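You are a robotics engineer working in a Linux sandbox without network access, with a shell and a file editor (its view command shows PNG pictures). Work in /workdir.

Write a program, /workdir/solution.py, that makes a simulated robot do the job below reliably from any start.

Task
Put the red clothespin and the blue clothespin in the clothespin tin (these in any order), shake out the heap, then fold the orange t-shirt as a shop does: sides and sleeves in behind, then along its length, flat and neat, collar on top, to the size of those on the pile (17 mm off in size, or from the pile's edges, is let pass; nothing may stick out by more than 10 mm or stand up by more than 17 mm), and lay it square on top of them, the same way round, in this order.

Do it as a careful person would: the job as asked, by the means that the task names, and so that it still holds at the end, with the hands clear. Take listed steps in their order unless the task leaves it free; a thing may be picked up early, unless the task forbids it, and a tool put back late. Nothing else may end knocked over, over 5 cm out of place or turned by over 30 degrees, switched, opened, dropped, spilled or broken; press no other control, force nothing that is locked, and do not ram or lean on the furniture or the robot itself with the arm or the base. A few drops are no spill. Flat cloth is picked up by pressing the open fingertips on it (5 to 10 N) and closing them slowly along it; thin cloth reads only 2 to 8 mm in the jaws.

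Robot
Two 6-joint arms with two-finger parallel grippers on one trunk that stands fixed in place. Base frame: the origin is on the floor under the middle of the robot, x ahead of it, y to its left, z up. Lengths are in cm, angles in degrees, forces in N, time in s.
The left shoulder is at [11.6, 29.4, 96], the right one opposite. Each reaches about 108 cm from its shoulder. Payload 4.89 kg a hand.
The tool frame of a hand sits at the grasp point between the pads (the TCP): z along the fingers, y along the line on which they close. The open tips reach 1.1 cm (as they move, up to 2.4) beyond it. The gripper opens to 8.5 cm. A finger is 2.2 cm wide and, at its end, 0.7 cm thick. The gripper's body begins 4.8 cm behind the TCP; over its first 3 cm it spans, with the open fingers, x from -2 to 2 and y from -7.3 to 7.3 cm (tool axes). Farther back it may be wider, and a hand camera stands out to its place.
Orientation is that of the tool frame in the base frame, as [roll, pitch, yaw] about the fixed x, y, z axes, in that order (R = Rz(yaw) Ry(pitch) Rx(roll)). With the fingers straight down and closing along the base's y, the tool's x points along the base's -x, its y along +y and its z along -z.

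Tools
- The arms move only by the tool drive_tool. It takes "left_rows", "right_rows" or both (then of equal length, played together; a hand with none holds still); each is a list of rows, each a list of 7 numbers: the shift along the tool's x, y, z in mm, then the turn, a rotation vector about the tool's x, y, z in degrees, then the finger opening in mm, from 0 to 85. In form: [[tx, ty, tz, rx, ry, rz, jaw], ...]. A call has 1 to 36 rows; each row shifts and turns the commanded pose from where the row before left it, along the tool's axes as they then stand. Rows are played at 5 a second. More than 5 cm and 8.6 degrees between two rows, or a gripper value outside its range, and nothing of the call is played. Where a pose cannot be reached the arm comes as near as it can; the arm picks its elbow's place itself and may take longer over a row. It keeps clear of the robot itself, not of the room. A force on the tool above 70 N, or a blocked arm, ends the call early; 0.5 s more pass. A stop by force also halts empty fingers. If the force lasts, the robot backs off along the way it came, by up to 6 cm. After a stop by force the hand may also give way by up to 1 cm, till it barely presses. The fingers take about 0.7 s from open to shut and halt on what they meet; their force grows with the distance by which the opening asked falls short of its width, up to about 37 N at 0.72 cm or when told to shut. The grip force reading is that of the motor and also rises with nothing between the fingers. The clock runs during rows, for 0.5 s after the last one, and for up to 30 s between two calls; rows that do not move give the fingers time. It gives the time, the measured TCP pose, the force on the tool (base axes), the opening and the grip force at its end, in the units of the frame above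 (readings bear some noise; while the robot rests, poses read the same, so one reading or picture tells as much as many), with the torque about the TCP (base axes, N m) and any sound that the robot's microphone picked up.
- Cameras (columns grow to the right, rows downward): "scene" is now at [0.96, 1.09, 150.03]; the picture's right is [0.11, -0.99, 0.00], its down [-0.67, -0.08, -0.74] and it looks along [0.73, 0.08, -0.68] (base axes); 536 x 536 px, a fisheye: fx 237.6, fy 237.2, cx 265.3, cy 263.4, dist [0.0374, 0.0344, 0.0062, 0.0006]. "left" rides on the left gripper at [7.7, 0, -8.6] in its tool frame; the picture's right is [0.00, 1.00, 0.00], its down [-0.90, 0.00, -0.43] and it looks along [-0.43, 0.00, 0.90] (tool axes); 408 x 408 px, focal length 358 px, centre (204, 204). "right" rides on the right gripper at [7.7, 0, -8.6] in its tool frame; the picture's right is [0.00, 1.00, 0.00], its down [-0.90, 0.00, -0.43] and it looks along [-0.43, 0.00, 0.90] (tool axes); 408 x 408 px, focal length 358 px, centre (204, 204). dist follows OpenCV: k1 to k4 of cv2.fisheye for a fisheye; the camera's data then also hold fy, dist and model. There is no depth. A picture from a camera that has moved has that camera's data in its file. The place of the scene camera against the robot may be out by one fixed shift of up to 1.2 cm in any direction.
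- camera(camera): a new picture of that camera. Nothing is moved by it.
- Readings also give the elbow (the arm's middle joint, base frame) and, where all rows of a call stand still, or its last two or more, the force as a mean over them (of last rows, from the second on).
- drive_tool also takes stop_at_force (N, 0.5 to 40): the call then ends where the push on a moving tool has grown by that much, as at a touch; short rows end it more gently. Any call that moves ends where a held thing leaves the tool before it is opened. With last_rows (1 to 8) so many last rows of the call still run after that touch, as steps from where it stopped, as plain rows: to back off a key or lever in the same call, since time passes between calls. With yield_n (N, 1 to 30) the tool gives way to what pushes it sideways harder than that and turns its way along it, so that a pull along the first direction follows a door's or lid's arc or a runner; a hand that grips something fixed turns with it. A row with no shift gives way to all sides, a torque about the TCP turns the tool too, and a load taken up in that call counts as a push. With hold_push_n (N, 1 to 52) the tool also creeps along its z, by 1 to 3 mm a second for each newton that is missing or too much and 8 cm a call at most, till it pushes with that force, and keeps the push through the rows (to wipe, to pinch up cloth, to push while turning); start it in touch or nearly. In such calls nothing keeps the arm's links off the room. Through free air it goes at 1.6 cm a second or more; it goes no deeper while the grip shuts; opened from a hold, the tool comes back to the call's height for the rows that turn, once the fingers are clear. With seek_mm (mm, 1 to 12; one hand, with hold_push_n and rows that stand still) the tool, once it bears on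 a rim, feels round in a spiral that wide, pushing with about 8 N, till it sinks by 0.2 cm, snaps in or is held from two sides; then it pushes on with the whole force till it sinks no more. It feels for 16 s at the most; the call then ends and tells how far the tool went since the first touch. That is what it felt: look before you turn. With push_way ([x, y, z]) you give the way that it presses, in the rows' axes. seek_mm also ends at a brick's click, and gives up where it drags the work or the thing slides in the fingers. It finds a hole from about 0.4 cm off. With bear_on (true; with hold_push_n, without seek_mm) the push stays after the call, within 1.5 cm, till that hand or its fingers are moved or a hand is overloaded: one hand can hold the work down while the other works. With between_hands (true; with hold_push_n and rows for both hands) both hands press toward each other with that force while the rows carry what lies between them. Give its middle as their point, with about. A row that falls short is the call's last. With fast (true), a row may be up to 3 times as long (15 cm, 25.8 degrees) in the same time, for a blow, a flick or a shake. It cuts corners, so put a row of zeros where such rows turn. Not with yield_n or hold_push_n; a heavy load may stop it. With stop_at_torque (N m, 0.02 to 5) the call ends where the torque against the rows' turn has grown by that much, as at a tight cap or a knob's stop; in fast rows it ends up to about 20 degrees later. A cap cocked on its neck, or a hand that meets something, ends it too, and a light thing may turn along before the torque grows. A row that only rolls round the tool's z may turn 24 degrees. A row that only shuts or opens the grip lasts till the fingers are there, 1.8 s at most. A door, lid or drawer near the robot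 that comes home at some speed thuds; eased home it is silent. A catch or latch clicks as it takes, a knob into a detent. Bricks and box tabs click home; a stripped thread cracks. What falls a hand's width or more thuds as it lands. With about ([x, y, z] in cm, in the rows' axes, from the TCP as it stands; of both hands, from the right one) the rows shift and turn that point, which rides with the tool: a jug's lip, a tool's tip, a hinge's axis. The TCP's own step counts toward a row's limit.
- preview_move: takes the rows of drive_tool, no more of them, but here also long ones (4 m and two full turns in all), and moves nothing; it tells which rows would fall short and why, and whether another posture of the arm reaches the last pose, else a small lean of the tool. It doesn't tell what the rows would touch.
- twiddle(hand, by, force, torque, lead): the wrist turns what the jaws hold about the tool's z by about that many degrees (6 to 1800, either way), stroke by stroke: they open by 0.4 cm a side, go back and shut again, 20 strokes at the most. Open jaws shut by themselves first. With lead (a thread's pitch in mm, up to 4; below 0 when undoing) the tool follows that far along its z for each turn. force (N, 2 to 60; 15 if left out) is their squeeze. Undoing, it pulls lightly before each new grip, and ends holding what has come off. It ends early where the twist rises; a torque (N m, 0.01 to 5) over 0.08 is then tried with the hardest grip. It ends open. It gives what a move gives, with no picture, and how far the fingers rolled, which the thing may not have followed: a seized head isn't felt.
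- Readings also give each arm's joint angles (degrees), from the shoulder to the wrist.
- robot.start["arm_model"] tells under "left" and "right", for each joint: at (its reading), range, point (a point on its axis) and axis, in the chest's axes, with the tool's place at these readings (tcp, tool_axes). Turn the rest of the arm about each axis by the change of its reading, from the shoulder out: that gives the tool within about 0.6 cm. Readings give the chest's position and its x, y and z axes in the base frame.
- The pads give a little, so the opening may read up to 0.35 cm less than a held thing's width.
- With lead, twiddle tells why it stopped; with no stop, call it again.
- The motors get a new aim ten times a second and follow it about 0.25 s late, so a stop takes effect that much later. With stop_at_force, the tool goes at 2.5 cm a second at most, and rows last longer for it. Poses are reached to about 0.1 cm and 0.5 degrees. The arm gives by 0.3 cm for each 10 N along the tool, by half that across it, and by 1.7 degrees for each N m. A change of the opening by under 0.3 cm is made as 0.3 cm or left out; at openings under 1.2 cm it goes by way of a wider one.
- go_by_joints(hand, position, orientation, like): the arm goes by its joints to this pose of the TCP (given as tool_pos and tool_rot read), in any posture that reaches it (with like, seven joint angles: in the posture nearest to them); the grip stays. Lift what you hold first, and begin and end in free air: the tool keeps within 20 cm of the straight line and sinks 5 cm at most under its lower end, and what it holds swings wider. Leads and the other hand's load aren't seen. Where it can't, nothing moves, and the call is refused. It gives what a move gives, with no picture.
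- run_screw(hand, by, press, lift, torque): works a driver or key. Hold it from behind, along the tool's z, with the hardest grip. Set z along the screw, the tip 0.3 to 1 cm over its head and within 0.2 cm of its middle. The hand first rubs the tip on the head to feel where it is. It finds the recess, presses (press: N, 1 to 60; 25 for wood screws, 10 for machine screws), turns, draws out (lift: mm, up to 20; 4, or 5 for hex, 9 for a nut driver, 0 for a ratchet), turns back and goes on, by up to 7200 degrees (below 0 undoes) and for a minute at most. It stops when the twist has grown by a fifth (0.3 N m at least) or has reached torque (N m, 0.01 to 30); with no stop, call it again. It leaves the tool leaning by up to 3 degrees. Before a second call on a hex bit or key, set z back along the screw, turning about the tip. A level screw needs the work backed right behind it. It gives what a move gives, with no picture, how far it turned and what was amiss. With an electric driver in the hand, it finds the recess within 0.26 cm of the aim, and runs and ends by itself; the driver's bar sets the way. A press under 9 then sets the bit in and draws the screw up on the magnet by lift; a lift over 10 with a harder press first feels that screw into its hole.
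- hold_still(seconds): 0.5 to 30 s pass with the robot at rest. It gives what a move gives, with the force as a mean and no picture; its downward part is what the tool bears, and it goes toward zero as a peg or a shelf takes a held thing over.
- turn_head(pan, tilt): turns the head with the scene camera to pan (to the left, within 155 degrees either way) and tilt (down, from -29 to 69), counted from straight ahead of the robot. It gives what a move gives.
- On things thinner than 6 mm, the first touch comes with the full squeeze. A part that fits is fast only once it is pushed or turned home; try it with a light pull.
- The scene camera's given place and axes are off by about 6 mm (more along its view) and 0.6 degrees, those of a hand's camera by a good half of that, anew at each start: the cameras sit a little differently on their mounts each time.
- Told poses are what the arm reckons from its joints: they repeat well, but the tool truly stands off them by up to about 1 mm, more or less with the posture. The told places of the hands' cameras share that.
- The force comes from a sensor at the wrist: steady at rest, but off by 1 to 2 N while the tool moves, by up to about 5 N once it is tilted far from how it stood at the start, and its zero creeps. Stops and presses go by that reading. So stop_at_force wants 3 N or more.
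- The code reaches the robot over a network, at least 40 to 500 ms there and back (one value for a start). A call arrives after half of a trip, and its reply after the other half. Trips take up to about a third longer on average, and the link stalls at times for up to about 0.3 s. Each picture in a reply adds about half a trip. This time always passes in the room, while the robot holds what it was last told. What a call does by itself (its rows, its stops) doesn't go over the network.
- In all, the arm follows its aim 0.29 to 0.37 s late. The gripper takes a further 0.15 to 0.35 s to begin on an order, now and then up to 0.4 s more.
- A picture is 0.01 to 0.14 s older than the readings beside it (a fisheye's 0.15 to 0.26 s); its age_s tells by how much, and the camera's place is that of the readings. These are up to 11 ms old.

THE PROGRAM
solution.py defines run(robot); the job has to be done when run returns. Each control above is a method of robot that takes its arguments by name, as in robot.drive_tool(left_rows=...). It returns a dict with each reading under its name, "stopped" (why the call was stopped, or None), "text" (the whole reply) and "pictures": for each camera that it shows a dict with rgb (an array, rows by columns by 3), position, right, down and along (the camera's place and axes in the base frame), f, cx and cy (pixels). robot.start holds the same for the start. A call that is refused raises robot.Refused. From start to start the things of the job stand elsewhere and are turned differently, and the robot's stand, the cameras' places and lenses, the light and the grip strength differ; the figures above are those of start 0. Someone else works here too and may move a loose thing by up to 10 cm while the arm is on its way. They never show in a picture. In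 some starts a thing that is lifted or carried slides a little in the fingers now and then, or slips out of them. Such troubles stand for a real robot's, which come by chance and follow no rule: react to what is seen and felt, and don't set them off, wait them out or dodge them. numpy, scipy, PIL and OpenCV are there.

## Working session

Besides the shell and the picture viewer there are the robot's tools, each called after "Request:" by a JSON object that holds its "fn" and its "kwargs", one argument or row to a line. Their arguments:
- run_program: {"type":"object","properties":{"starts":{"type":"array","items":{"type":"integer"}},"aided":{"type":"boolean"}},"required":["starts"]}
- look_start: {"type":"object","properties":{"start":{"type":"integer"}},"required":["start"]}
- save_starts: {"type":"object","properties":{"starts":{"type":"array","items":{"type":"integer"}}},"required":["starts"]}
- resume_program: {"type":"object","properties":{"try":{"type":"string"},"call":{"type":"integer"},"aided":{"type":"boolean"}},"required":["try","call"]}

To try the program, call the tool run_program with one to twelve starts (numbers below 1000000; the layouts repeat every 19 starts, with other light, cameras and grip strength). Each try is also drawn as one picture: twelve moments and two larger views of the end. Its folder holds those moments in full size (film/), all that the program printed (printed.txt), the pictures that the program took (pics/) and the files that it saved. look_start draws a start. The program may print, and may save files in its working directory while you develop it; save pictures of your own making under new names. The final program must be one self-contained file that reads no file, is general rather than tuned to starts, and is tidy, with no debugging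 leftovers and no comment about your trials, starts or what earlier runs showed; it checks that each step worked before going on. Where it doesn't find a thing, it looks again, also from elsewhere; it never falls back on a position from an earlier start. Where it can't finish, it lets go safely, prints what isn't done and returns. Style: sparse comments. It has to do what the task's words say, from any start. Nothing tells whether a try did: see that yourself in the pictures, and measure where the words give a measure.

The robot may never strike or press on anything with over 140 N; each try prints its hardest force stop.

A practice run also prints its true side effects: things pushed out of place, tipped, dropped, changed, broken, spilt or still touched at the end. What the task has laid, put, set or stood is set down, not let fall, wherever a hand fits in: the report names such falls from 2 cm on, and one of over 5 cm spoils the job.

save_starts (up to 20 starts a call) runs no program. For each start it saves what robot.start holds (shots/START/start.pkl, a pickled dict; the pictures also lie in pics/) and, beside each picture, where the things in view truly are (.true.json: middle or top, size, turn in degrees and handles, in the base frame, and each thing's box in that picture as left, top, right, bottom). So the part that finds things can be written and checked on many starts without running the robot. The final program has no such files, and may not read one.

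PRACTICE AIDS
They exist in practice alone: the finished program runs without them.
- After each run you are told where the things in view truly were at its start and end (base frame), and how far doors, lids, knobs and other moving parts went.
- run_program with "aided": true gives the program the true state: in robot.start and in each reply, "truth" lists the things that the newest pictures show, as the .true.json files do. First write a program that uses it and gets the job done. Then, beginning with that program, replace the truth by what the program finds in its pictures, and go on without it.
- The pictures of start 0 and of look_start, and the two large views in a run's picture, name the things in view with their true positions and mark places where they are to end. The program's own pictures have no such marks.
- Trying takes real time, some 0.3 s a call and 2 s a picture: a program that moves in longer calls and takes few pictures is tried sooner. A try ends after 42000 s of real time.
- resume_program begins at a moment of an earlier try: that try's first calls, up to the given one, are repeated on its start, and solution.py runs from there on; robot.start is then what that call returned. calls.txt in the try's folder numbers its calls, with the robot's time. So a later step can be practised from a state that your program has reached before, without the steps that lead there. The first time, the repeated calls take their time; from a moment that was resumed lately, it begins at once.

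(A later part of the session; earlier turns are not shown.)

View /tmp/o.png

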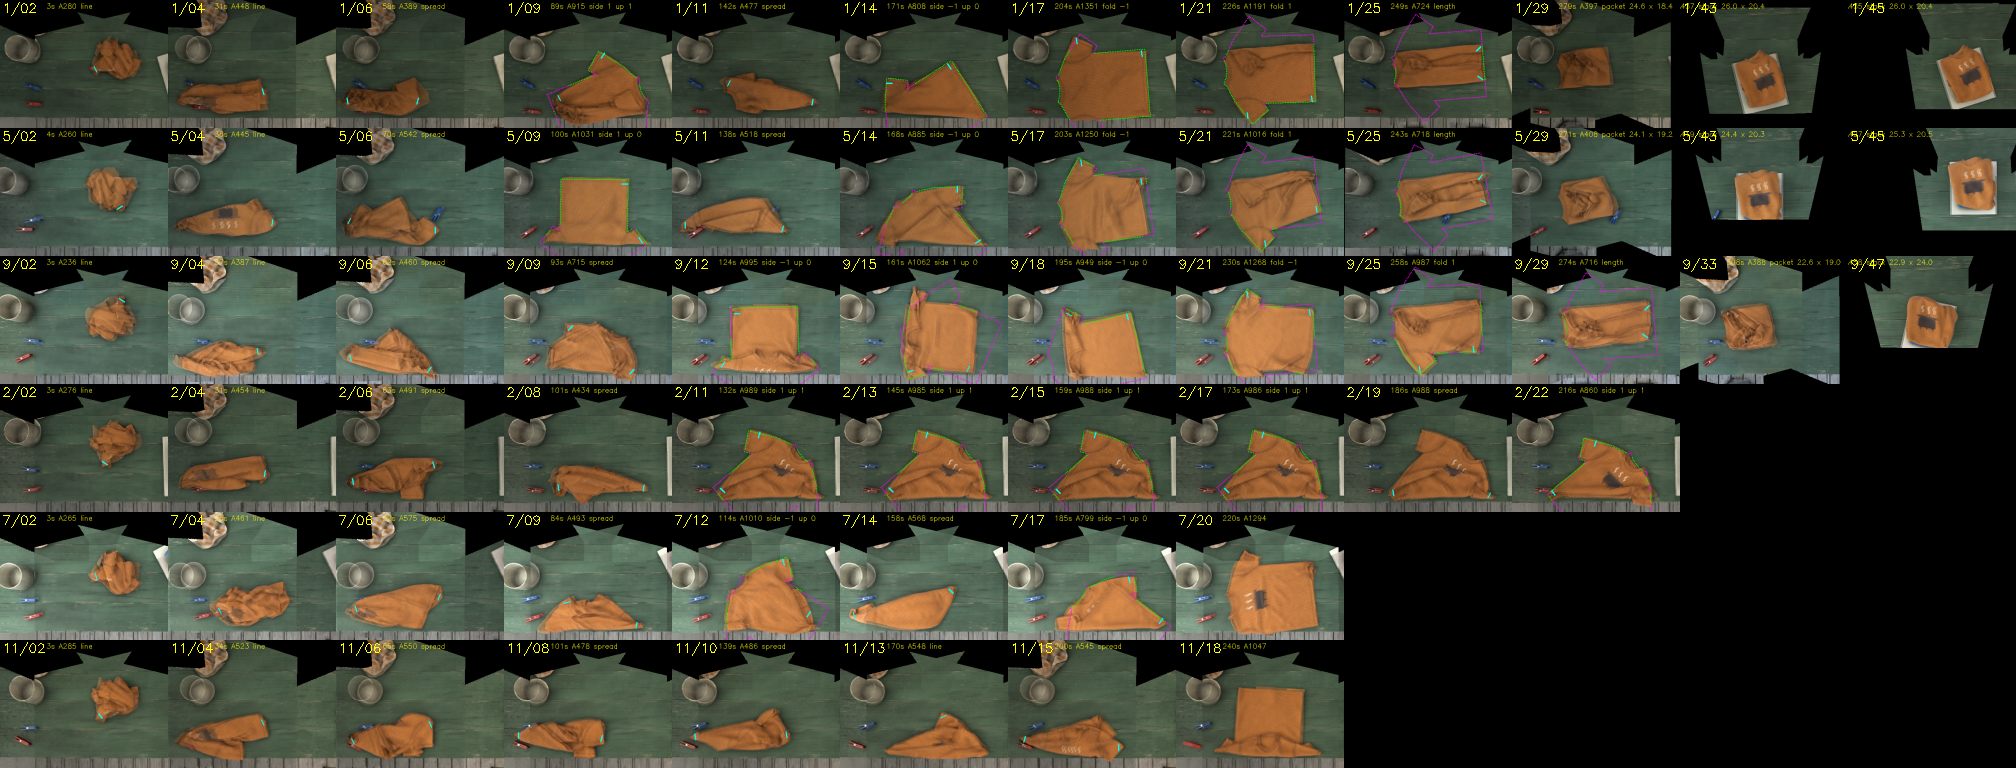

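```bash
cd /workdir; for k in 0 1 2 4 5 7 8 10 11 6; do echo "== $k"; grep -v "^   side\|shot\|ready" runs/008_start$k/log.txt | grep -B7 "anew" | grep -v "^--" | sed -E "s/\[([0-9.]+)\|[0-9]+\] +/\1 /; s/; the commanded pose.*//; s/\{'stop_at_force': 3\}/T/" | cut -c1-150 | awk 'BEGIN{n=0}{print} /anew/{n++; if(n>=3) exit}' | grep -v "w 2\.[0-9]* 0.[01]$" | grep -v "w 8\." ; done | head -170
```

```text
== 0
SIGHT 2 258 True line
9.2 drive4  left [84.27, 9.83, 74.43] [-179.9, 0.4, 114.7] F [-0.5, -0.2, 8.2] w 2.6 0.2
16.6 drive6  left [84.27, 9.81, 74.49] [-179.9, 0.3, 114.6] F [-2.2, -0.1, 8.5] w 0.52 5.0
18.3 drive14  left [82.08, 6.6, 87.04] [177.8, 4.7, 114.7] F [-0.3, -0.3, -0.2] w 0.0 29.6
  stopped: stopped in row 4 (left hand): the held thing left the tool
Taking hold anew: the cloth is not in the fingers
71.8 drive6  left [67.65, 47.86, 74.28] [-179.9, -0.5, 93.9] F [0.4, -0.4, 7.3] w 0.48 4.5
71.8 drive6  right [67.69, 7.86, 74.45] [180.0, 0.6, -90.0] F [-0.8, -0.7, 8.6] w 0.56 7.2
75.4 drive13  left [96.01, 27.08, 110.08] [150.9, 6.9, 92.2] F [-1.2, -0.7, -0.6] w 0.28 36.4
75.4 drive13  right [95.95, -12.88, 109.98] [-146.6, 9.5, -87.2] F [-0.4, 0.1, -0.8] w 0.48 4.1
77.3 drive17 T left [95.95, 28.97, 110.02] [150.9, 6.8, 92.3] F [-1.0, 0.6, -0.5] w 0.28 36.5
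77.3 drive17 T right [95.91, -14.6, 110.09] [-146.5, 9.5, -87.1] F [-0.2, -0.3, -0.4] w 0.0 25.8
  stopped: stopped in row 6 (right hand): the force on the tool changed by as much as was asked
Taking hold anew: the cloth is not in the fingers
136.0 drive4  left [82.66, 18.03, 74.34] [-179.7, 0.0, 142.2] F [-1.5, 0.1, 6.0] w 2.64 0.9
136.0 drive4  right [74.07, -6.39, 74.21] [179.7, -0.4, -91.8] F [-1.3, 0.3, 3.3] w 2.6 0.4
143.9 drive6  left [82.65, 17.98, 74.38] [-179.4, 0.0, 142.1] F [-1.7, -2.1, 6.2] w 0.4 6.6
143.9 drive6  right [74.11, -6.38, 74.2] [-179.9, -0.2, -91.8] F [1.4, -0.1, 5.4] w 0.04 37.1
147.7 drive14  left [47.81, 19.17, 119.13] [180.0, 0.0, 161.9] F [-0.3, -1.1, 0.5] w 0.4 5.6
147.7 drive14  right [48.11, -5.46, 112.73] [179.6, 0.2, -72.4] F [0.2, 0.3, 0.2] w 0.04 37.2
Taking hold anew: the cloth is not in the fingers
== 1
106.8 drive6  right [68.11, 29.73, 74.61] [-179.9, -24.1, 112.6] F [-2.1, -0.2, 5.1] w 0.44 5.6
111.5 drive19  right [88.55, -19.04, 83.03] [-179.6, 0.1, 112.4] F [-0.9, -0.1, -0.8] w 0.4 4.2
114.9 drive12  left [88.53, 7.79, 82.19] [-179.9, 0.3, 58.4] F [-0.1, 0.1, -0.2] w 3.6 0.0
116.5 drive4  left [88.6, 8.06, 73.96] [-180.0, 0.3, 58.4] F [0.0, 0.0, 0.5] w 3.6 0.0
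119.6 drive6  left [88.62, 8.04, 73.97] [-180.0, 0.2, 58.5] F [-0.5, 0.1, 2.3] w 0.0 34.1
124.3 drive19  left [47.83, 21.13, 117.85] [-179.8, 0.0, -165.4] F [0.4, -0.1, -0.2] w 0.0 34.5
124.3 drive19  right [47.93, -7.2, 113.87] [179.9, 0.1, -111.4] F [-0.5, -0.5, -0.5] w 0.28 42.9
Taking hold anew: the cloth is not in the fingers
== 2
75.5 drive6  left [68.6, 46.97, 74.41] [-180.0, -0.1, 94.2] F [-1.5, -0.9, 10.0] w 0.79 7.0
75.5 drive6  right [76.69, 8.67, 74.42] [-179.8, 0.0, -75.2] F [1.2, -0.3, 5.5] w 0.68 4.8
80.0 drive13  left [95.99, 26.66, 110.01] [150.0, 1.2, 82.2] F [-1.9, 1.1, -1.4] w 0.65 3.1
80.0 drive13  right [95.98, -12.44, 109.74] [-145.9, 8.2, -84.3] F [0.4, 1.5, -1.1] w 0.25 26.6
82.2 drive17 T left [96.0, 30.72, 110.05] [150.0, 1.2, 82.2] F [-1.8, 0.6, -1.1] w 0.0 18.1
82.2 drive17 T right [96.01, -16.49, 109.69] [-145.9, 8.2, -84.3] F [0.3, 1.4, -1.1] w 0.25 26.5
  stopped: stopped in row 9 (left hand): the held thing left the tool
Taking hold anew: the cloth is not in the fingers
SIGHT 11 989 True 
SIGHT 11 989 True side 1 up 1
  text: ['right hand out of reach, approached as far as the arm can: row 21 (row 21: the arm would meet the other arm; short by 2.7 cm and 0.0 degrees
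Taking hold anew: out of reach
SIGHT 13 985 True 
SIGHT 13 985 True side 1 up 1
  text: ['right hand out of reach, approached as far as the arm can: row 21 (row 21: the arm would meet the other arm; short by 2.5 cm and 0.0 degrees
Taking hold anew: out of reach
== 4
88.1 drive12  right [62.08, -15.26, 75.43] [-179.9, 0.1, -76.4] F [0.2, 0.0, 0.5] w 0.36 6.2
SIGHT 9 850 True 
SIGHT 9 850 True side 1 up 1
Taking hold anew: no clear way for the arms
SIGHT 11 850 True 
SIGHT 11 850 True side 1 up 0
Taking hold anew: no clear way for the arms
SIGHT 13 850 True 
SIGHT 13 850 True side 1 up 0
Taking hold anew: no clear way for the arms
== 5
108.5 drive28  right [89.22, -3.06, 81.94] [179.7, -8.0, -31.0] F [0.0, 0.2, -0.2] w 2.58 0.2
110.1 drive4  left [61.6, -10.03, 74.3] [179.9, -0.1, -55.0] F [-1.0, 1.4, 7.4] w 2.65 0.9
113.9 drive6  left [61.6, -10.0, 74.38] [-180.0, 0.0, -55.0] F [0.5, -1.3, 7.0] w 0.44 37.8
113.9 drive6  right [89.28, -2.86, 74.25] [179.9, -8.0, -31.1] F [0.0, 0.2, 2.7] w 0.0 33.2
118.2 drive17  left [89.96, 20.96, 122.52] [-159.3, 28.5, -155.1] F [2.7, -2.0, -2.4] w 0.41 37.8
118.2 drive17  right [90.04, -6.83, 115.16] [-166.1, 32.5, -132.6] F [-0.3, -0.4, 0.3] w 0.0 30.9
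Taking hold anew: the cloth is not in the fingers
== 7
8.7 drive4  left [84.72, 9.36, 74.57] [179.7, 0.3, 110.3] F [-1.1, 2.5, 10.4] w 2.6 1.0
11.4 drive6  left [84.73, 9.32, 74.62] [179.9, 0.4, 110.5] F [-1.5, 1.0, 9.0] w 0.16 42.9
15.9 drive14  left [72.1, -8.08, 127.7] [163.2, 24.8, 106.7] F [1.7, 0.7, -0.5] w 0.12 42.5
18.6 drive9 {'fast': True} left [72.05, -7.96, 128.03] [163.0, 24.9, 106.6] F [1.0, 0.4, -0.8] w 0.12 43.0
21.6 drive18  left [69.26, 27.18, 94.62] [174.1, 9.3, 110.2] F [0.8, 0.6, 0.3] w 0.0 30.3
  stopped: stopped in row 12 (left hand): the held thing left the tool
Taking hold anew: the cloth is not in the fingers
120.5 drive4  left [91.57, 1.08, 74.46] [180.0, 15.9, 110.4] F [1.1, 0.0, 3.3] w 2.64 0.2
136.8 drive6  left [91.62, 1.04, 74.5] [-179.9, 16.1, 110.4] F [0.5, -0.2, 3.8] w 0.36 6.5
136.8 drive6  right [66.52, -9.96, 74.17] [179.8, 0.2, -123.5] F [0.2, -0.1, 4.9] w 0.16 6.7
140.1 drive16  left [56.28, 17.95, 110.5] [-180.0, 0.2, 162.8] F [0.6, -0.3, -1.3] w 0.36 5.2
140.1 drive16  right [50.92, -8.03, 107.56] [-179.9, -0.1, -71.0] F [0.7, 0.5, -0.7] w 0.0 0.1
  stopped: stopped in row 14 (right hand): the held thing left the tool
Taking hold anew: the cloth is not in the fingers
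== 8
104.1 drive4  right [63.04, 10.32, 74.44] [180.0, 0.2, 148.0] F [-1.1, -0.9, 8.9] w 2.64 0.6
111.7 drive6  right [63.06, 10.34, 74.52] [179.5, 0.1, 148.0] F [0.3, 0.6, 6.8] w 0.51 3.0
113.0 drive18  right [59.03, 8.53, 81.61] [180.0, 0.2, 147.9] F [0.5, -0.3, 0.1] w 0.0 23.1
  stopped: stopped in row 4 (right hand): the held thing left the tool
Taking hold anew: the cloth is not in the fingers
128.3 drive6  right [62.34, 9.65, 74.48] [180.0, 0.4, 150.2] F [-1.1, 0.6, 6.9] w 0.21 29.2
132.5 drive17  right [63.79, -38.49, 82.83] [-180.0, -0.3, 150.2] F [-0.3, 0.0, -0.3] w 0.21 29.8
136.0 drive14  left [63.78, -11.39, 81.96] [-179.7, 0.4, 39.2] F [-0.3, 0.8, 0.2] w 3.59 0.1
137.5 drive4  left [63.94, -11.39, 74.0] [-179.9, 0.1, 39.3] F [0.0, 0.4, 0.4] w 3.59 0.0
140.6 drive6  left [63.89, -11.33, 74.04] [180.0, 0.1, 39.3] F [-1.1, 1.3, 4.9] w 0.0 22.3
146.3 drive24  left [90.15, 20.73, 122.7] [-152.2, 22.1, -139.6] F [0.3, 0.8, -0.5] w 0.0 21.7
146.3 drive24  right [90.18, -6.8, 115.29] [-147.2, -12.7, -48.9] F [1.0, -2.7, -1.4] w 0.25 29.5
Taking hold anew: the cloth is not in the fingers
== 10
93.5 drive4  left [60.86, 18.04, 74.38] [-179.7, 0.0, -176.3] F [-1.7, -0.3, 10.4] w 2.55 0.3
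93.5 drive4  right [80.63, -5.33, 74.22] [180.0, -0.1, -31.2] F [-1.4, -0.7, 5.2] w 2.63 0.2
101.0 drive6  left [60.92, 18.05, 74.4] [-179.7, 0.4, -176.3] F [0.1, 0.3, 7.0] w 0.08 42.8
101.0 drive6  right [80.66, -5.34, 74.25] [-179.9, -0.3, -31.2] F [-0.9, -0.3, 6.4] w 0.36 8.6
103.5 drive13  left [82.86, 21.49, 97.98] [179.9, -0.5, 158.7] F [0.3, -0.2, -0.4] w 0.0 34.3
103.5 drive13  right [90.62, -8.03, 98.03] [-167.2, -2.4, -56.9] F [0.2, 0.2, -0.6] w 0.31 8.6
  stopped: stopped in row 9 (left hand): the held thing left the tool
Taking hold anew: the cloth is not in the fingers
== 11
70.3 drive4  left [66.91, 47.07, 75.33] [-179.2, -0.3, 112.7] F [-2.9, 0.0, 30.2] w 2.75 3.8
78.0 drive6  left [66.94, 46.95, 75.41] [180.0, -0.2, 112.9] F [-1.6, -5.8, 19.1] w 0.37 26.0
78.0 drive6  right [75.09, 10.23, 74.39] [-179.5, -0.1, -68.4] F [-0.3, 0.0, 7.4] w 0.37 2.5
79.7 drive13  left [71.75, 43.54, 83.73] [-179.7, 0.0, 110.6] F [0.2, 0.2, -0.4] w 0.37 26.2
79.7 drive13  right [78.59, 6.48, 83.44] [179.8, 0.2, -70.5] F [0.2, 0.1, 0.0] w 0.0 21.2
  stopped: stopped in row 4 (right hand): the held thing left the tool
Taking hold anew: the cloth is not in the fingers
114.2 drive6  left [69.65, 48.18, 74.07] [179.8, 0.4, 92.9] F [-0.5, 0.4, 5.1] w 0.17 25.5
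114.2 drive6  right [68.29, 8.6, 74.25] [-179.9, -0.2, -108.1] F [-1.2, -0.3, 6.2] w 0.44 5.0
118.7 drive13  left [96.06, 26.78, 109.78] [150.8, 6.9, 93.4] F [-0.1, -0.6, -1.3] w 0.17 26.3
118.7 drive13  right [96.0, -12.74, 109.83] [-149.7, 18.4, -100.9] F [0.7, 0.3, 0.6] w 0.37 2.9
121.9 drive17 T left [96.01, 31.76, 109.78] [150.9, 6.8, 93.4] F [-0.7, -0.2, -1.7] w 0.17 26.1
121.9 drive17 T right [95.92, -17.58, 109.73] [-149.7, 18.4, -100.9] F [1.2, 0.1, 0.7] w 0.0 8.8
  stopped: stopped in row 12 (left hand): the force on the tool changed by as much as was asked
Taking hold anew: the cloth is not in the fingers
== 6
SIGHT 2 265 True line
9.2 drive4  left [85.48, 9.79, 74.46] [-179.8, 0.4, 104.7] F [-1.1, 0.2, 8.9] w 2.65 0.6
16.4 drive6  left [85.45, 9.76, 74.53] [-179.8, 0.4, 104.6] F [-2.2, -0.7, 8.0] w 0.47 4.0
18.2 drive14  left [82.07, 5.18, 90.76] [175.3, 5.8, 104.4] F [0.9, 0.4, -0.6] w 0.0 28.5
  stopped: stopped in row 5 (left hand): the held thing left the tool
Taking hold anew: the cloth is not in the fingers
```

```bash
cd /workdir; cat > /tmp/ps.py <<'E'
import re,glob,sys
pat=re.compile(r"\[([\d.]+)\|(\d+)\]\s+(drive\d+|jaws.*?\]) (\{.*?\})? ?(left|right) (\[.*?\]) (\[.*?\]) F (\[.*?\]) w ([\d.]+) ([\d.]+)")
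for f in sorted(glob.glob(sys.argv[1])):
    ev=[]
    for l in open(f):
        m=pat.match(l)
        if m: ev.append((float(m[1]),int(m[2]),m[3],m[5],eval(m[6]),eval(m[7]),eval(m[8]),float(m[9]),float(m[10])))
    out=[]
    for i,e in enumerate(ev):
        same=[x for x in ev[:i] if x[3]==e[3]]
        if same and same[-1][7]>1.5 and e[7]<1.3 and e[4][2]<77:
            nxt=[]
            for x in ev[i+1:]:
                if x[3]==e[3]:
                    if x[7]>1.3: break
                    nxt.append("%.2f/%.0f"%(x[7],x[8]))
            print(f.split('/')[1][-7:],e[3][0],"dt%.1f r%d z%.2f F%.0f>%.0f w0 %.1f |"%(e[0]-same[-1][0],e[1]-same[-1][1],e[4][2]-74,same[-1][6][2],e[6][2],same[-1][7]),"%.2f/%.0f"%(e[7],e[8]),' '.join(nxt[:4]))
E
python3 /tmp/ps.py 'runs/008_start*/log.txt' | grep -v "start3" | sed 's/start//; s/^_//' | head -150; cat runs/008_start0/calls.txt | head -8 | cut -c1-600
```

```text
0 l dt7.4 r354 z0.49 F8>8 w0 2.6 | 0.52/5 0.00/30
0 l dt4.1 r120 z0.28 F5>5 w0 2.6 | 0.40/37 0.40/37 0.40/37 0.36/37
0 l dt7.5 r278 z0.28 F4>7 w0 2.6 | 0.48/4 0.28/36 0.28/36 0.28/37 0.28/37
0 r dt7.5 r278 z0.45 F10>9 w0 2.6 | 0.56/7 0.48/4 0.00/26 0.00/30
0 l dt12.1 r460 z0.36 F17>2 w0 2.6 | 0.44/8 0.44/8 0.44/8 0.44/8 0.44/8
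0 r dt12.1 r460 z0.36 F8>6 w0 2.6 | 0.28/10 0.24/9 0.28/10 0.24/9 0.24/9
0 l dt7.9 r335 z0.38 F6>6 w0 2.6 | 0.40/7 0.40/6 0.00/30 0.00/30
0 r dt7.9 r335 z0.20 F3>5 w0 2.6 | 0.04/37 0.04/37 0.00/37
1 l dt7.4 r325 z0.48 F7>8 w0 2.6 | 0.52/10 0.20/43 0.20/44 0.20/43
1 l dt3.3 r110 z0.37 F7>7 w0 2.6 | 0.36/42 0.32/43 0.32/43 0.32/43
1 l dt7.4 r371 z0.52 F11>9 w0 2.7 | 0.60/12 0.36/43 0.36/42 0.36/43 0.36/43
1 r dt7.4 r371 z0.70 F11>10 w0 2.6 | 0.24/42 0.24/42 0.24/43 0.24/43 0.20/42
1 r dt7.1 r189 z0.61 F3>5 w0 2.6 | 0.44/6 0.40/4 0.28/43 0.28/43 0.24/43
1 l dt3.1 r90 z-0.03 F0>2 w0 3.6 | 0.00/34 0.00/34 0.00/34
1 l dt7.7 r334 z0.42 F8>6 w0 2.6 | 0.24/43 0.20/42 0.20/43 0.20/43 0.20/43
1 r dt7.7 r334 z0.24 F3>7 w0 2.6 | 0.44/6 0.40/5 0.32/18 0.28/43 0.28/43
1 l dt7.4 r233 z0.20 F4>7 w0 2.6 | 0.48/7 0.44/6 0.44/6 0.44/5 0.44/6
1 r dt7.4 r233 z0.27 F2>5 w0 2.6 | 0.40/7 0.40/7 0.40/6 0.40/6 0.40/6
1 l dt6.8 r160 z0.30 F3>4 w0 2.2 | 0.20/43 0.16/43
1 r dt6.8 r160 z0.21 F3>6 w0 2.2 | 0.20/43 0.20/43
1 l dt3.0 r123 z0.19 F6>6 w0 2.2 | 0.00/34 
1 r dt3.0 r123 z0.23 F5>6 w0 2.2 | 0.24/7 0.24/6
1 l dt2.8 r91 z0.21 F4>7 w0 2.8 | 0.32/43 0.32/43
1 l dt6.8 r106 z0.92 F5>5 w0 2.2 | 0.24/6 0.24/5
1 r dt6.8 r106 z0.99 F8>6 w0 2.2 | 0.16/43 0.16/43
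1 l dt3.0 r77 z0.67 F0>2 w0 3.6 | 0.28/42 0.24/43 0.24/43
1 r dt3.0 r77 z1.31 F-1>2 w0 3.6 | 0.48/10 0.44/7 0.44/7
10 l dt7.1 r292 z0.56 F10>10 w0 2.6 | 0.59/5 0.28/43 0.28/42 0.28/42
10 l dt2.9 r97 z0.37 F6>8 w0 2.6 | 0.20/43 0.20/43 0.20/43 0.20/43
10 l dt7.9 r293 z0.39 F8>8 w0 2.6 | 0.56/9 0.53/6 0.48/5 0.48/6 0.48/6
10 r dt7.9 r293 z0.40 F8>8 w0 2.5 | 0.48/5 0.25/42 0.25/43 0.25/43 0.25/43
10 l dt7.5 r272 z0.40 F10>7 w0 2.5 | 0.08/43 0.00/34 0.00/35
10 r dt7.5 r272 z0.25 F5>6 w0 2.6 | 0.36/9 0.31/9 0.31/8 0.31/8 0.31/7
10 l dt7.4 r473 z0.36 F5>5 w0 2.6 | 0.45/4 0.28/42 0.28/43 0.28/43 0.25/43
10 r dt7.4 r473 z0.28 F6>7 w0 2.6 | 0.64/11 0.59/8 0.59/9 0.59/9 0.56/8
10 l dt3.4 r125 z0.25 F6>7 w0 2.5 | 0.28/43 0.28/43 0.28/43 0.28/43
10 l dt11.9 r430 z0.37 F8>8 w0 2.5 | 0.53/6 0.48/5 0.48/6 0.48/4 0.31/43
10 r dt11.9 r430 z0.25 F5>4 w0 2.6 | 0.36/12 0.31/11 0.31/11 0.31/10 0.31/11
10 l dt3.9 r132 z0.42 F7>7 w0 2.6 | 0.48/43 0.45/43 0.45/42 0.45/42 0.39/43
10 r dt3.9 r132 z0.23 F4>6 w0 2.6 | 0.20/43 0.20/43 0.20/42 0.20/42 0.20/43
11 l dt7.0 r307 z0.43 F7>9 w0 2.6 | 0.75/6 0.31/26 0.31/26 0.27/26
11 l dt7.2 r226 z0.43 F9>7 w0 2.7 | 0.51/3 0.24/26 0.20/26 0.20/26
11 l dt7.7 r313 z1.41 F30>19 w0 2.8 | 0.37/26 0.37/26 0.37/26 0.37/25 0.37/26
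11 r dt7.7 r313 z0.39 F6>7 w0 2.6 | 0.37/2 0.00/21 0.00/20
11 l dt7.5 r315 z0.07 F3>5 w0 2.6 | 0.17/26 0.17/26 0.17/26 0.17/26 0.17/26
11 r dt7.5 r315 z0.25 F5>6 w0 2.6 | 0.44/5 0.37/3 0.00/9
11 l dt7.2 r273 z0.24 F4>7 w0 2.5 | 0.48/4 0.24/26 0.24/25 0.24/26 0.24/26
11 r dt7.2 r273 z0.43 F7>8 w0 2.6 | 0.68/7 0.37/26 0.37/26 0.37/26 0.31/26
11 l dt3.4 r79 z0.14 F4>5 w0 2.6 | 0.31/26 0.27/26 0.27/25 0.27/26
11 l dt16.4 r509 z0.43 F18>0 w0 2.6 | 0.41/4 0.41/4 0.41/4 0.41/4 0.37/4
11 r dt16.4 r509 z0.25 F6>6 w0 2.6 | 0.48/4 0.31/26 0.31/26 0.31/26 0.31/26
2 l dt7.4 r315 z0.48 F8>8 w0 2.6 | 0.61/6 0.32/27 0.32/27 0.32/27
2 l dt7.2 r238 z0.45 F10>7 w0 2.6 | 0.65/4 0.25/27 0.25/26 0.25/26
2 l dt7.2 r336 z0.41 F10>10 w0 2.7 | 0.79/7 0.65/3 0.00/18 0.00/18
2 r dt7.2 r336 z0.42 F5>6 w0 2.6 | 0.68/5 0.25/27 0.25/26 0.25/27 0.25/27
2 l dt7.6 r349 z0.39 F9>7 w0 2.6 | 0.14/23 0.11/23 0.11/23 0.11/23 0.11/23
2 r dt7.6 r349 z0.28 F5>7 w0 2.6 | 0.65/7 0.47/4 0.50/4 0.50/4 0.47/4
2 l dt7.2 r262 z0.31 F8>7 w0 2.6 | 0.50/3 0.25/27 0.25/27 0.25/27 0.25/27
2 r dt7.2 r262 z0.32 F5>7 w0 2.6 | 0.47/6 0.40/5 0.40/5 0.40/4 0.36/4
2 r dt2.4 r51 z0.96 F17>-0 w0 2.8 | 0.22/27 0.22/26 0.22/27 0.22/26 0.22/27
2 l dt2.9 r92 z0.28 F3>6 w0 3.6 | 0.22/27 0.14/26 0.22/26 0.22/27 0.22/27
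4 l dt7.5 r268 z0.27 F4>5 w0 2.6 | 0.41/4 0.24/36 0.24/36 0.24/36
4 l dt3.1 r86 z0.19 F5>5 w0 2.6 | 0.15/36 0.13/36 0.13/36 0.13/36
4 l dt7.7 r239 z0.18 F6>5 w0 2.6 | 0.32/36 0.32/36 0.32/35 0.32/35 0.32/36
4 r dt7.7 r239 z0.39 F9>7 w0 2.6 | 0.41/8 0.36/7 0.36/7 0.36/8 0.36/6
4 l dt7.3 r239 z0.18 F5>6 w0 2.6 | 0.56/5 0.36/35 0.36/36 0.36/36 0.36/36
4 r dt7.3 r239 z0.23 F5>5 w0 2.6 | 0.56/5 0.36/36 0.36/36 0.36/35 0.36/36
4 r dt7.4 r293 z0.62 F4>6 w0 2.6 | 0.56/7 0.52/5 0.32/36 0.32/36 0.32/36
4 l dt2.7 r98 z-0.07 F1>3 w0 3.6 | 0.00/29 0.00/29 0.00/29
4 l dt7.3 r225 z0.39 F9>7 w0 2.6 | 0.64/5 0.36/36 0.36/36 0.36/36 0.32/36
4 r dt7.3 r225 z0.12 F4>6 w0 2.6 | 0.48/5 0.48/4 0.48/4 0.48/4 0.48/4
5 l dt7.4 r292 z0.30 F5>5 w0 2.6 | 0.44/6 0.37/4 0.37/4 0.27/37
5 l dt7.2 r242 z0.32 F6>7 w0 2.6 | 0.44/9 0.41/7 0.41/8 0.41/7
5 l dt7.7 r352 z0.51 F10>10 w0 2.6 | 0.37/8 0.27/6 0.27/5 0.27/5 0.27/5
5 r dt7.7 r352 z0.16 F3>5 w0 2.6 | 0.41/5 0.37/5 0.37/4 0.37/5 0.37/4
5 l dt3.8 r165 z0.38 F7>7 w0 2.6 | 0.44/38 0.41/38 0.41/38 0.41/38 0.41/38
5 r dt3.8 r165 z0.25 F1>3 w0 2.6 | 0.00/33 0.00/31 0.00/31
5 l dt7.6 r296 z0.35 F8>6 w0 2.6 | 0.24/38 0.20/38 0.20/38 0.20/37 0.17/38
5 r dt7.6 r296 z0.21 F4>4 w0 2.6 | 0.44/8 0.41/7 0.41/8 0.41/7 0.41/7
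5 l dt7.6 r270 z0.22 F4>6 w0 2.6 | 0.31/38 0.31/38 0.31/38 0.31/38 0.31/38
5 r dt7.6 r270 z0.31 F7>7 w0 2.6 | 0.51/7 0.24/38 0.24/38 0.24/38 0.24/38
5 l dt2.2 r64 z0.47 F4>4 w0 2.2 | 0.20/6 0.20/5
5 r dt2.2 r64 z0.36 F6>6 w0 2.2 | 0.44/13 0.41/12
5 l dt6.7 r298 z0.23 F7>6 w0 2.2 | 0.20/38 0.17/38
5 r dt6.7 r298 z0.18 F3>4 w0 2.2 | 0.20/38 0.20/38
5 l dt2.4 r56 z1.09 F8>6 w0 2.2 | 0.27/8 0.24/6
5 r dt2.4 r56 z0.85 F5>5 w0 2.2 | 0.17/4 0.14/3
5 l dt7.9 r118 z0.79 F-1>0 w0 4.5 | 0.17/38 0.14/38 0.14/37
5 r dt7.9 r118 z1.50 F4>2 w0 4.4 | 0.65/25 0.51/38 0.51/38
6 l dt7.2 r293 z0.53 F9>8 w0 2.6 | 0.47/4 0.00/28
6 l dt7.7 r223 z0.40 F6>5 w0 2.6 | 0.47/6 0.23/35 0.23/35 0.23/35
6 l dt7.5 r252 z0.24 F6>6 w0 2.6 | 0.55/4 0.31/35 0.31/35 0.31/35 0.31/35
6 r dt7.5 r252 z0.19 F4>6 w0 2.6 | 0.20/35 0.20/35 0.20/35 0.20/35 0.20/35
6 l dt7.4 r268 z0.31 F7>7 w0 2.6 | 0.59/6 0.35/35 0.35/34 0.35/34 0.31/35
6 r dt7.4 r268 z0.32 F8>7 w0 2.6 | 0.16/35 0.16/35 0.16/34 0.16/35 0.16/35
6 l dt8.5 r504 z0.23 F4>4 w0 2.6 | 0.31/12 0.31/12 0.31/12 0.31/12
6 l dt8.0 r362 z0.28 F8>5 w0 2.7 | 0.47/9 0.43/7 0.43/7 0.43/7 0.39/6
6 r dt8.0 r362 z0.32 F5>7 w0 2.6 | 0.47/4 0.27/35 0.27/35 0.27/34 0.27/35
6 l dt3.5 r110 z0.57 F2>3 w0 2.6 | 0.23/34 0.20/35 0.20/34 0.20/35 0.20/35
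6 r dt3.5 r110 z0.20 F7>6 w0 2.6 | 0.23/35 0.23/34 0.23/35 0.23/35 0.23/35
7 l dt2.7 r113 z0.62 F10>9 w0 2.6 | 0.16/43 0.12/42 0.12/43 0.00/30
7 l dt3.1 r75 z0.50 F12>8 w0 2.6 | 0.24/42 0.20/43 0.20/43 0.20/43
7 l dt7.7 r247 z0.43 F9>8 w0 2.7 | 0.32/43 0.32/43 0.32/42 0.32/42 0.32/43
7 r dt7.7 r247 z0.18 F4>5 w0 2.6 | 0.24/43 0.20/43 0.20/43 0.20/43 0.20/43
7 l dt7.1 r277 z0.42 F7>7 w0 2.6 | 0.32/43 0.32/42 0.32/42 0.32/42 0.32/42
7 r dt7.1 r277 z0.25 F4>6 w0 2.6 | 0.56/7 0.36/43 0.36/42 0.36/42 0.32/43
7 l dt16.3 r472 z0.50 F3>4 w0 2.6 | 0.36/6 0.36/5 0.36/5 0.36/5 0.36/5
7 r dt16.3 r472 z0.17 F4>5 w0 2.6 | 0.16/7 0.00/0 0.00/0
7 l dt4.0 r127 z0.19 F3>4 w0 2.6 | 0.20/43 0.20/43 0.20/43 0.20/43 0.20/42
7 r dt4.0 r127 z0.33 F6>6 w0 2.6 | 0.20/43 0.20/43 0.20/43 0.20/42 0.20/43
7 l dt7.7 r238 z0.27 F4>6 w0 2.6 | 0.44/6 0.40/5 0.44/6 0.40/5 0.44/6
7 r dt7.7 r238 z0.24 F4>8 w0 2.6 | 0.40/6 0.36/6 0.36/5 0.36/5 0.36/5
8 l dt8.1 r285 z0.57 F4>5 w0 2.6 | 0.44/7 0.40/6 0.40/6 0.44/6
8 l dt7.5 r242 z0.26 F6>7 w0 2.6 | 0.47/3 0.32/30 0.32/30 0.32/29
8 l dt7.8 r349 z0.48 F10>8 w0 2.6 | 0.72/7 0.40/30 0.40/30 0.40/29 0.40/30
8 r dt7.8 r349 z0.24 F4>6 w0 2.6 | 0.32/30 0.29/30 0.29/30 0.29/30 0.29/29
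8 r dt7.6 r260 z0.52 F9>7 w0 2.6 | 0.51/3 0.00/23
8 r dt3.8 r147 z0.48 F9>7 w0 2.6 | 0.21/29 0.21/30 0.25/30 0.25/30 0.25/30
8 l dt3.1 r136 z0.04 F0>5 w0 3.6 | 0.00/22 0.00/22 0.00/23
8 l dt7.6 r270 z0.41 F7>7 w0 2.6 | 0.55/5 0.36/30 0.36/30 0.36/30 0.36/30
8 r dt7.6 r270 z0.37 F6>7 w0 2.6 | 0.25/30 0.25/29 0.25/30 0.25/29 0.25/29
8 l dt7.8 r366 z0.46 F9>8 w0 2.6 | 0.40/30 0.36/30 0.36/30 0.36/30 0.36/30
8 r dt7.8 r366 z0.24 F5>6 w0 2.6 | 0.21/10 0.21/10 0.21/9 0.21/10 0.21/9
9 l dt11.7 r426 z0.58 F1>3 w0 2.1 | 0.37/6 0.33/5 0.33/5 0.33/5
9 l dt2.9 r89 z0.41 F7>7 w0 2.3 | 0.30/44 0.22/44 0.22/44 0.22/44
9 l dt7.6 r334 z0.44 F10>8 w0 2.2 | 0.37/7 0.33/5 0.33/5 0.33/5 0.33/5
9 r dt7.6 r334 z0.50 F10>7 w0 2.3 | 0.33/6 0.30/4 0.30/5 0.30/5 0.30/4
9 l dt7.4 r242 z0.27 F5>5 w0 2.3 | 0.37/6 0.33/6 0.33/6 0.33/5 0.33/5
9 r dt7.4 r242 z0.24 F6>7 w0 2.1 | 0.37/6 0.22/44 0.22/43 0.22/44 0.22/44
9 l dt7.6 r453 z0.46 F10>7 w0 2.2 | 0.37/16 0.33/13 0.33/13 0.33/12 0.33/13
9 r dt7.6 r453 z0.94 F3>4 w0 2.2 | 0.18/44 0.18/44 0.18/44 0.18/44 0.18/44
9 l dt7.4 r228 z0.39 F8>7 w0 2.1 | 0.41/6 0.22/44 0.22/44 0.22/44 0.22/43
9 r dt7.4 r228 z0.24 F5>5 w0 2.2 | 0.11/44 0.11/44 0.11/44 0.11/44 0.11/43
9 l dt7.7 r265 z0.34 F8>5 w0 2.3 | 0.33/5 0.33/4 0.30/4 0.18/44 0.18/44
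9 r dt7.7 r265 z0.24 F4>6 w0 2.3 | 0.15/44 0.15/44 0.15/44 0.15/44 0.15/44
9 l dt3.0 r62 z0.76 F5>4 w0 2.2 | 0.00/36 
9 r dt3.0 r62 z0.26 F4>4 w0 2.3 | 0.18/44 0.18/44
9 l dt2.8 r51 z0.62 F3>5 w0 2.8 | 0.33/44 0.33/44
9 l dt2.9 r49 z0.23 F5>5 w0 2.3 | 0.07/44 0.07/43
9 r dt2.9 r49 z0.25 F7>7 w0 2.1 | 0.18/44 0.18/44
9 l dt3.0 r61 z1.04 F8>7 w0 2.1 | 0.18/44 0.18/44
9 r dt3.0 r61 z0.67 F5>5 w0 2.3 | 0.15/44 0.15/44
9 l dt8.1 r202 z0.52 F-1>0 w0 3.7 | 0.33/44 0.30/44 0.30/44
9 r dt8.1 r202 z1.25 F-0>2 w0 3.6 | 0.41/44 0.37/44 0.37/44
1 3.0 s drive_tool
2 3.2 s camera
3 3.5 s camera
4 7.5 s drive_tool
5 9.2 s drive_tool
6 16.6 s drive_tool
7 18.3 s drive_tool
8 22.6 s drive_tool
```

```bash
cd /workdir; ls runs | tr '\n' ' '; echo; for f in runs/00[1-4]*/; do ls $f | grep -c . >/dev/null; [ -f $f/log.txt ] && L=$f/log.txt || L=$f/printed.txt; grep -B1 "jaws \[" $L | grep -v "^--" | sed "s#^#$(basename $f) #" | cut -c1-210 | sed -E 's/np.float64//g' | head -6; done | head -90
```

```text
002_start2 003_start0 004_start0 004_start1 004_start10 004_start11 004_start2 004_start3 004_start4 004_start5 004_start6 004_start7 004_start8 004_start9 005_start0 005_start1 005_start10 005_start11 005_start2 005_start3 005_start4 005_start5 005_start6 005_start7 005_start8 005_start9 006_start5 007_start2 008_start0 008_start1 008_start10 008_start11 008_start2 008_start3 008_start4 008_start5 008_start6 008_start7 008_start8 008_start9 
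004_start0 [19.8|58]   drive1  right [65.96, -12.03, 74.57] [-180.0, 0.2, -180.0] F [0.9, -0.3, 0.0] w 0.0 30.1
004_start0 [22.3|68]   jaws [0, 0, 0, 0, 0, 0, 0, 0] {'hold_push_n': 7} left [66.08, 21.96, 73.98] [179.9, 0.0, -179.9] F [-1.9, -0.1, 7.1] w 0.0 28.6
004_start0 [22.3|68]   jaws [0, 0, 0, 0, 0, 0, 0, 0] {'hold_push_n': 7} right [65.94, -12.01, 73.98] [-180.0, 0.2, -180.0] F [-1.5, -1.0, 6.6] w 0.0 29.4
004_start0 [25.3|79]   drive1  right [65.94, -12.01, 74.62] [-180.0, 0.2, -180.0] F [0.2, -0.4, -0.1] w 2.0 0.0
004_start0 [27.8|86]   jaws [20, 20, 20, 20, 20, 20, 20, 20] {'hold_push_n': 7} left [66.06, 21.99, 73.98] [180.0, 0.0, -179.9] F [-2.0, 0.2, 6.9] w 2.0 0.1
004_start0 [27.8|86]   jaws [20, 20, 20, 20, 20, 20, 20, 20] {'hold_push_n': 7} right [65.95, -12.02, 74.02] [-180.0, 0.2, -180.0] F [-1.5, -0.4, 7.2] w 2.0 0.1
004_start1 [29.7|88]   drive5  left [73.5, 38.58, 74.37] [179.9, 0.2, 73.8] F [0.3, 0.1, 0.3] w 3.2 0.1
004_start1 [31.3|94]   jaws [0]  left [73.5, 38.58, 74.39] [179.9, 0.2, 73.8] F [0.1, 0.1, 0.2] w 1.56 42.5
004_start1 [38.0|125]   drive6 {'stop_at_force': 4} left [91.43, 41.63, 74.79] [180.0, 0.1, 90.2] F [-0.3, -0.4, 0.0] w 1.56 42.8
004_start1 [39.3|128]   jaws [25.6]  left [91.43, 41.63, 74.8] [180.0, -0.4, 90.2] F [0.3, -0.1, 0.3] w 2.6 0.1
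004_start10 [29.1|90]   drive5  left [75.02, 38.22, 74.26] [179.9, -0.3, 95.0] F [0.5, -0.4, 0.2] w 3.16 0.0
004_start10 [30.4|95]   jaws [0]  left [75.03, 38.25, 74.34] [179.9, -0.3, 95.0] F [0.3, -0.1, 0.1] w 1.57 42.6
004_start10 [36.7|118]   drive6 {'stop_at_force': 4} left [88.55, 45.95, 74.9] [-179.7, 0.3, 89.7] F [-1.0, -0.1, 2.8] w 1.57 42.4
004_start10 [37.8|124]   jaws [25.700000000000003]  left [88.55, 45.93, 74.78] [-179.7, 0.3, 89.7] F [0.2, -0.4, -0.1] w 2.6 0.1
004_start11 [32.9|103]   drive5  left [72.69, 40.64, 74.32] [180.0, 0.2, 94.5] F [0.6, 0.3, 0.5] w 3.2 0.0
004_start11 [34.3|111]   jaws [0]  left [72.69, 40.64, 74.34] [180.0, 0.2, 94.5] F [0.6, 0.4, 0.2] w 1.56 25.9
004_start11 [41.7|146]   drive6 {'stop_at_force': 4} left [90.68, 39.6, 74.88] [-180.0, 0.2, 89.7] F [-0.2, -0.5, 0.0] w 1.56 25.3
004_start11 [43.2|151]   jaws [25.6]  left [90.68, 39.6, 74.89] [-180.0, 0.2, 89.7] F [0.1, -0.1, -0.2] w 2.55 0.1
004_start2 [28.9|90]   drive5  left [74.46, 39.72, 74.38] [179.9, 0.0, 81.6] F [-0.5, -0.1, 0.2] w 3.17 0.0
004_start2 [30.6|96]   jaws [0]  left [74.46, 39.72, 74.37] [179.9, 0.0, 81.6] F [-0.3, -0.1, 0.0] w 1.55 26.6
004_start2 [37.5|124]   drive6 {'stop_at_force': 4} left [92.52, 41.6, 74.9] [179.9, 0.5, 89.9] F [-1.3, 0.2, 3.7] w 1.55 27.2
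004_start2 [38.9|128]   jaws [25.5]  left [92.5, 41.6, 74.78] [179.9, 0.5, 89.9] F [-0.4, 0.0, 0.1] w 2.52 0.2
004_start3 [28.7|92]   drive5  left [73.44, 40.74, 74.27] [-179.9, -0.3, 87.3] F [0.0, -0.4, 0.5] w 3.24 0.0
004_start3 [30.0|97]   jaws [0]  left [73.44, 40.74, 74.27] [-179.9, -0.3, 87.3] F [0.0, -0.2, 0.7] w 1.6 42.8
004_start3 [36.0|125]   drive6 {'stop_at_force': 4} left [86.71, 40.34, 74.79] [179.9, 0.2, 89.9] F [0.0, 0.3, 0.2] w 1.6 42.7
004_start3 [37.3|129]   jaws [26.0]  left [86.71, 40.34, 74.8] [179.9, 0.2, 89.9] F [0.3, 0.1, 0.5] w 2.64 0.0
004_start4 [29.2|84]   drive5  left [73.2, 39.26, 74.37] [179.8, -0.1, 83.2] F [0.1, -0.3, 0.6] w 3.21 0.0
004_start4 [30.7|89]   jaws [0]  left [73.19, 39.28, 74.37] [179.8, -0.1, 83.2] F [-0.2, -0.1, 1.0] w 1.53 35.8
004_start4 [37.1|113]   drive6 {'stop_at_force': 4} left [91.86, 43.57, 74.77] [179.9, -0.2, 90.0] F [-0.1, 0.1, 0.8] w 1.53 36.2
004_start4 [38.4|116]   jaws [25.3]  left [91.86, 43.57, 74.77] [179.9, -0.2, 90.0] F [-0.2, -0.2, 1.0] w 2.56 0.0
004_start5 [30.8|93]   drive5  left [71.91, 37.72, 74.32] [-179.9, 0.0, 92.9] F [0.4, 0.0, 0.6] w 3.23 0.1
004_start5 [32.4|99]   jaws [0]  left [71.91, 37.71, 74.34] [-179.9, 0.1, 92.9] F [0.4, 0.0, 0.8] w 1.56 37.5
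004_start5 [39.2|122]   drive6 {'stop_at_force': 4} left [90.53, 46.86, 74.82] [180.0, 0.2, 89.7] F [0.2, -0.2, 0.5] w 1.56 38.4
004_start5 [40.6|127]   jaws [25.6]  left [90.52, 46.85, 74.83] [180.0, 0.2, 89.7] F [0.1, -0.2, 0.8] w 2.52 0.0
004_start6 [31.8|92]   drive5  left [71.69, 38.82, 74.35] [-180.0, -0.1, 88.3] F [0.0, -0.3, 0.4] w 3.2 0.1
004_start6 [33.2|98]   jaws [0]  left [71.69, 38.83, 74.34] [179.9, -0.1, 88.3] F [-0.1, 0.0, 0.2] w 1.56 34.8
004_start6 [40.2|133]   drive6 {'stop_at_force': 4} left [88.4, 42.93, 74.76] [-179.5, 0.0, 90.4] F [0.5, -0.6, 0.4] w 1.56 34.8
004_start6 [41.4|137]   jaws [25.6]  left [88.4, 42.91, 74.76] [-179.6, 0.5, 90.4] F [0.1, -0.6, 0.5] w 2.54 0.0
004_start7 [28.8|80]   drive5  left [73.56, 39.89, 74.37] [179.9, -0.1, 91.4] F [0.3, 0.5, -0.4] w 3.16 0.1
004_start7 [30.4|87]   jaws [0]  left [73.56, 39.9, 74.36] [179.9, -0.1, 91.4] F [0.1, 0.6, -0.4] w 1.52 42.8
004_start7 [36.4|117]   drive6 {'stop_at_force': 4} left [85.79, 43.9, 74.82] [-179.9, -0.2, 89.9] F [0.4, 0.5, 0.1] w 1.52 43.0
004_start7 [37.9|120]   jaws [25.2]  left [85.79, 43.9, 74.82] [-179.9, -0.2, 89.9] F [0.1, 0.4, 0.3] w 2.48 0.1
004_start8 [28.3|88]   drive5  left [72.85, 38.3, 74.36] [180.0, 0.2, 97.4] F [0.0, 0.4, 0.3] w 3.25 0.0
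004_start8 [30.2|94]   jaws [0]  left [72.85, 38.3, 74.34] [180.0, 0.2, 97.4] F [-0.1, 0.5, 0.5] w 1.52 29.6
004_start8 [36.4|125]   drive6 {'stop_at_force': 4} left [92.74, 42.73, 74.77] [-179.9, -0.1, 89.9] F [0.0, 0.5, 0.9] w 1.52 29.5
004_start8 [37.8|136]   jaws [25.2]  left [92.76, 42.74, 74.82] [179.8, 0.3, 90.3] F [-0.1, 0.5, 1.9] w 2.49 0.0
004_start9 [27.7|87]   drive5  left [73.86, 38.2, 74.39] [179.9, -0.2, 87.8] F [0.0, 0.8, -0.1] w 3.15 0.0
004_start9 [29.0|91]   jaws [0]  left [73.87, 38.21, 74.35] [179.9, -0.2, 87.8] F [0.5, 0.3, 0.1] w 1.55 43.9
004_start9 [35.2|118]   drive6 {'stop_at_force': 4} left [89.74, 44.26, 74.79] [-179.8, -0.3, 90.2] F [0.4, 0.9, -0.6] w 1.55 43.8
004_start9 [36.6|121]   jaws [25.5]  left [89.74, 44.25, 74.79] [-179.8, -0.3, 90.2] F [0.6, 0.9, -0.4] w 2.59 0.1grep: runs/002_start2//printed.txt: No such file or directory
```

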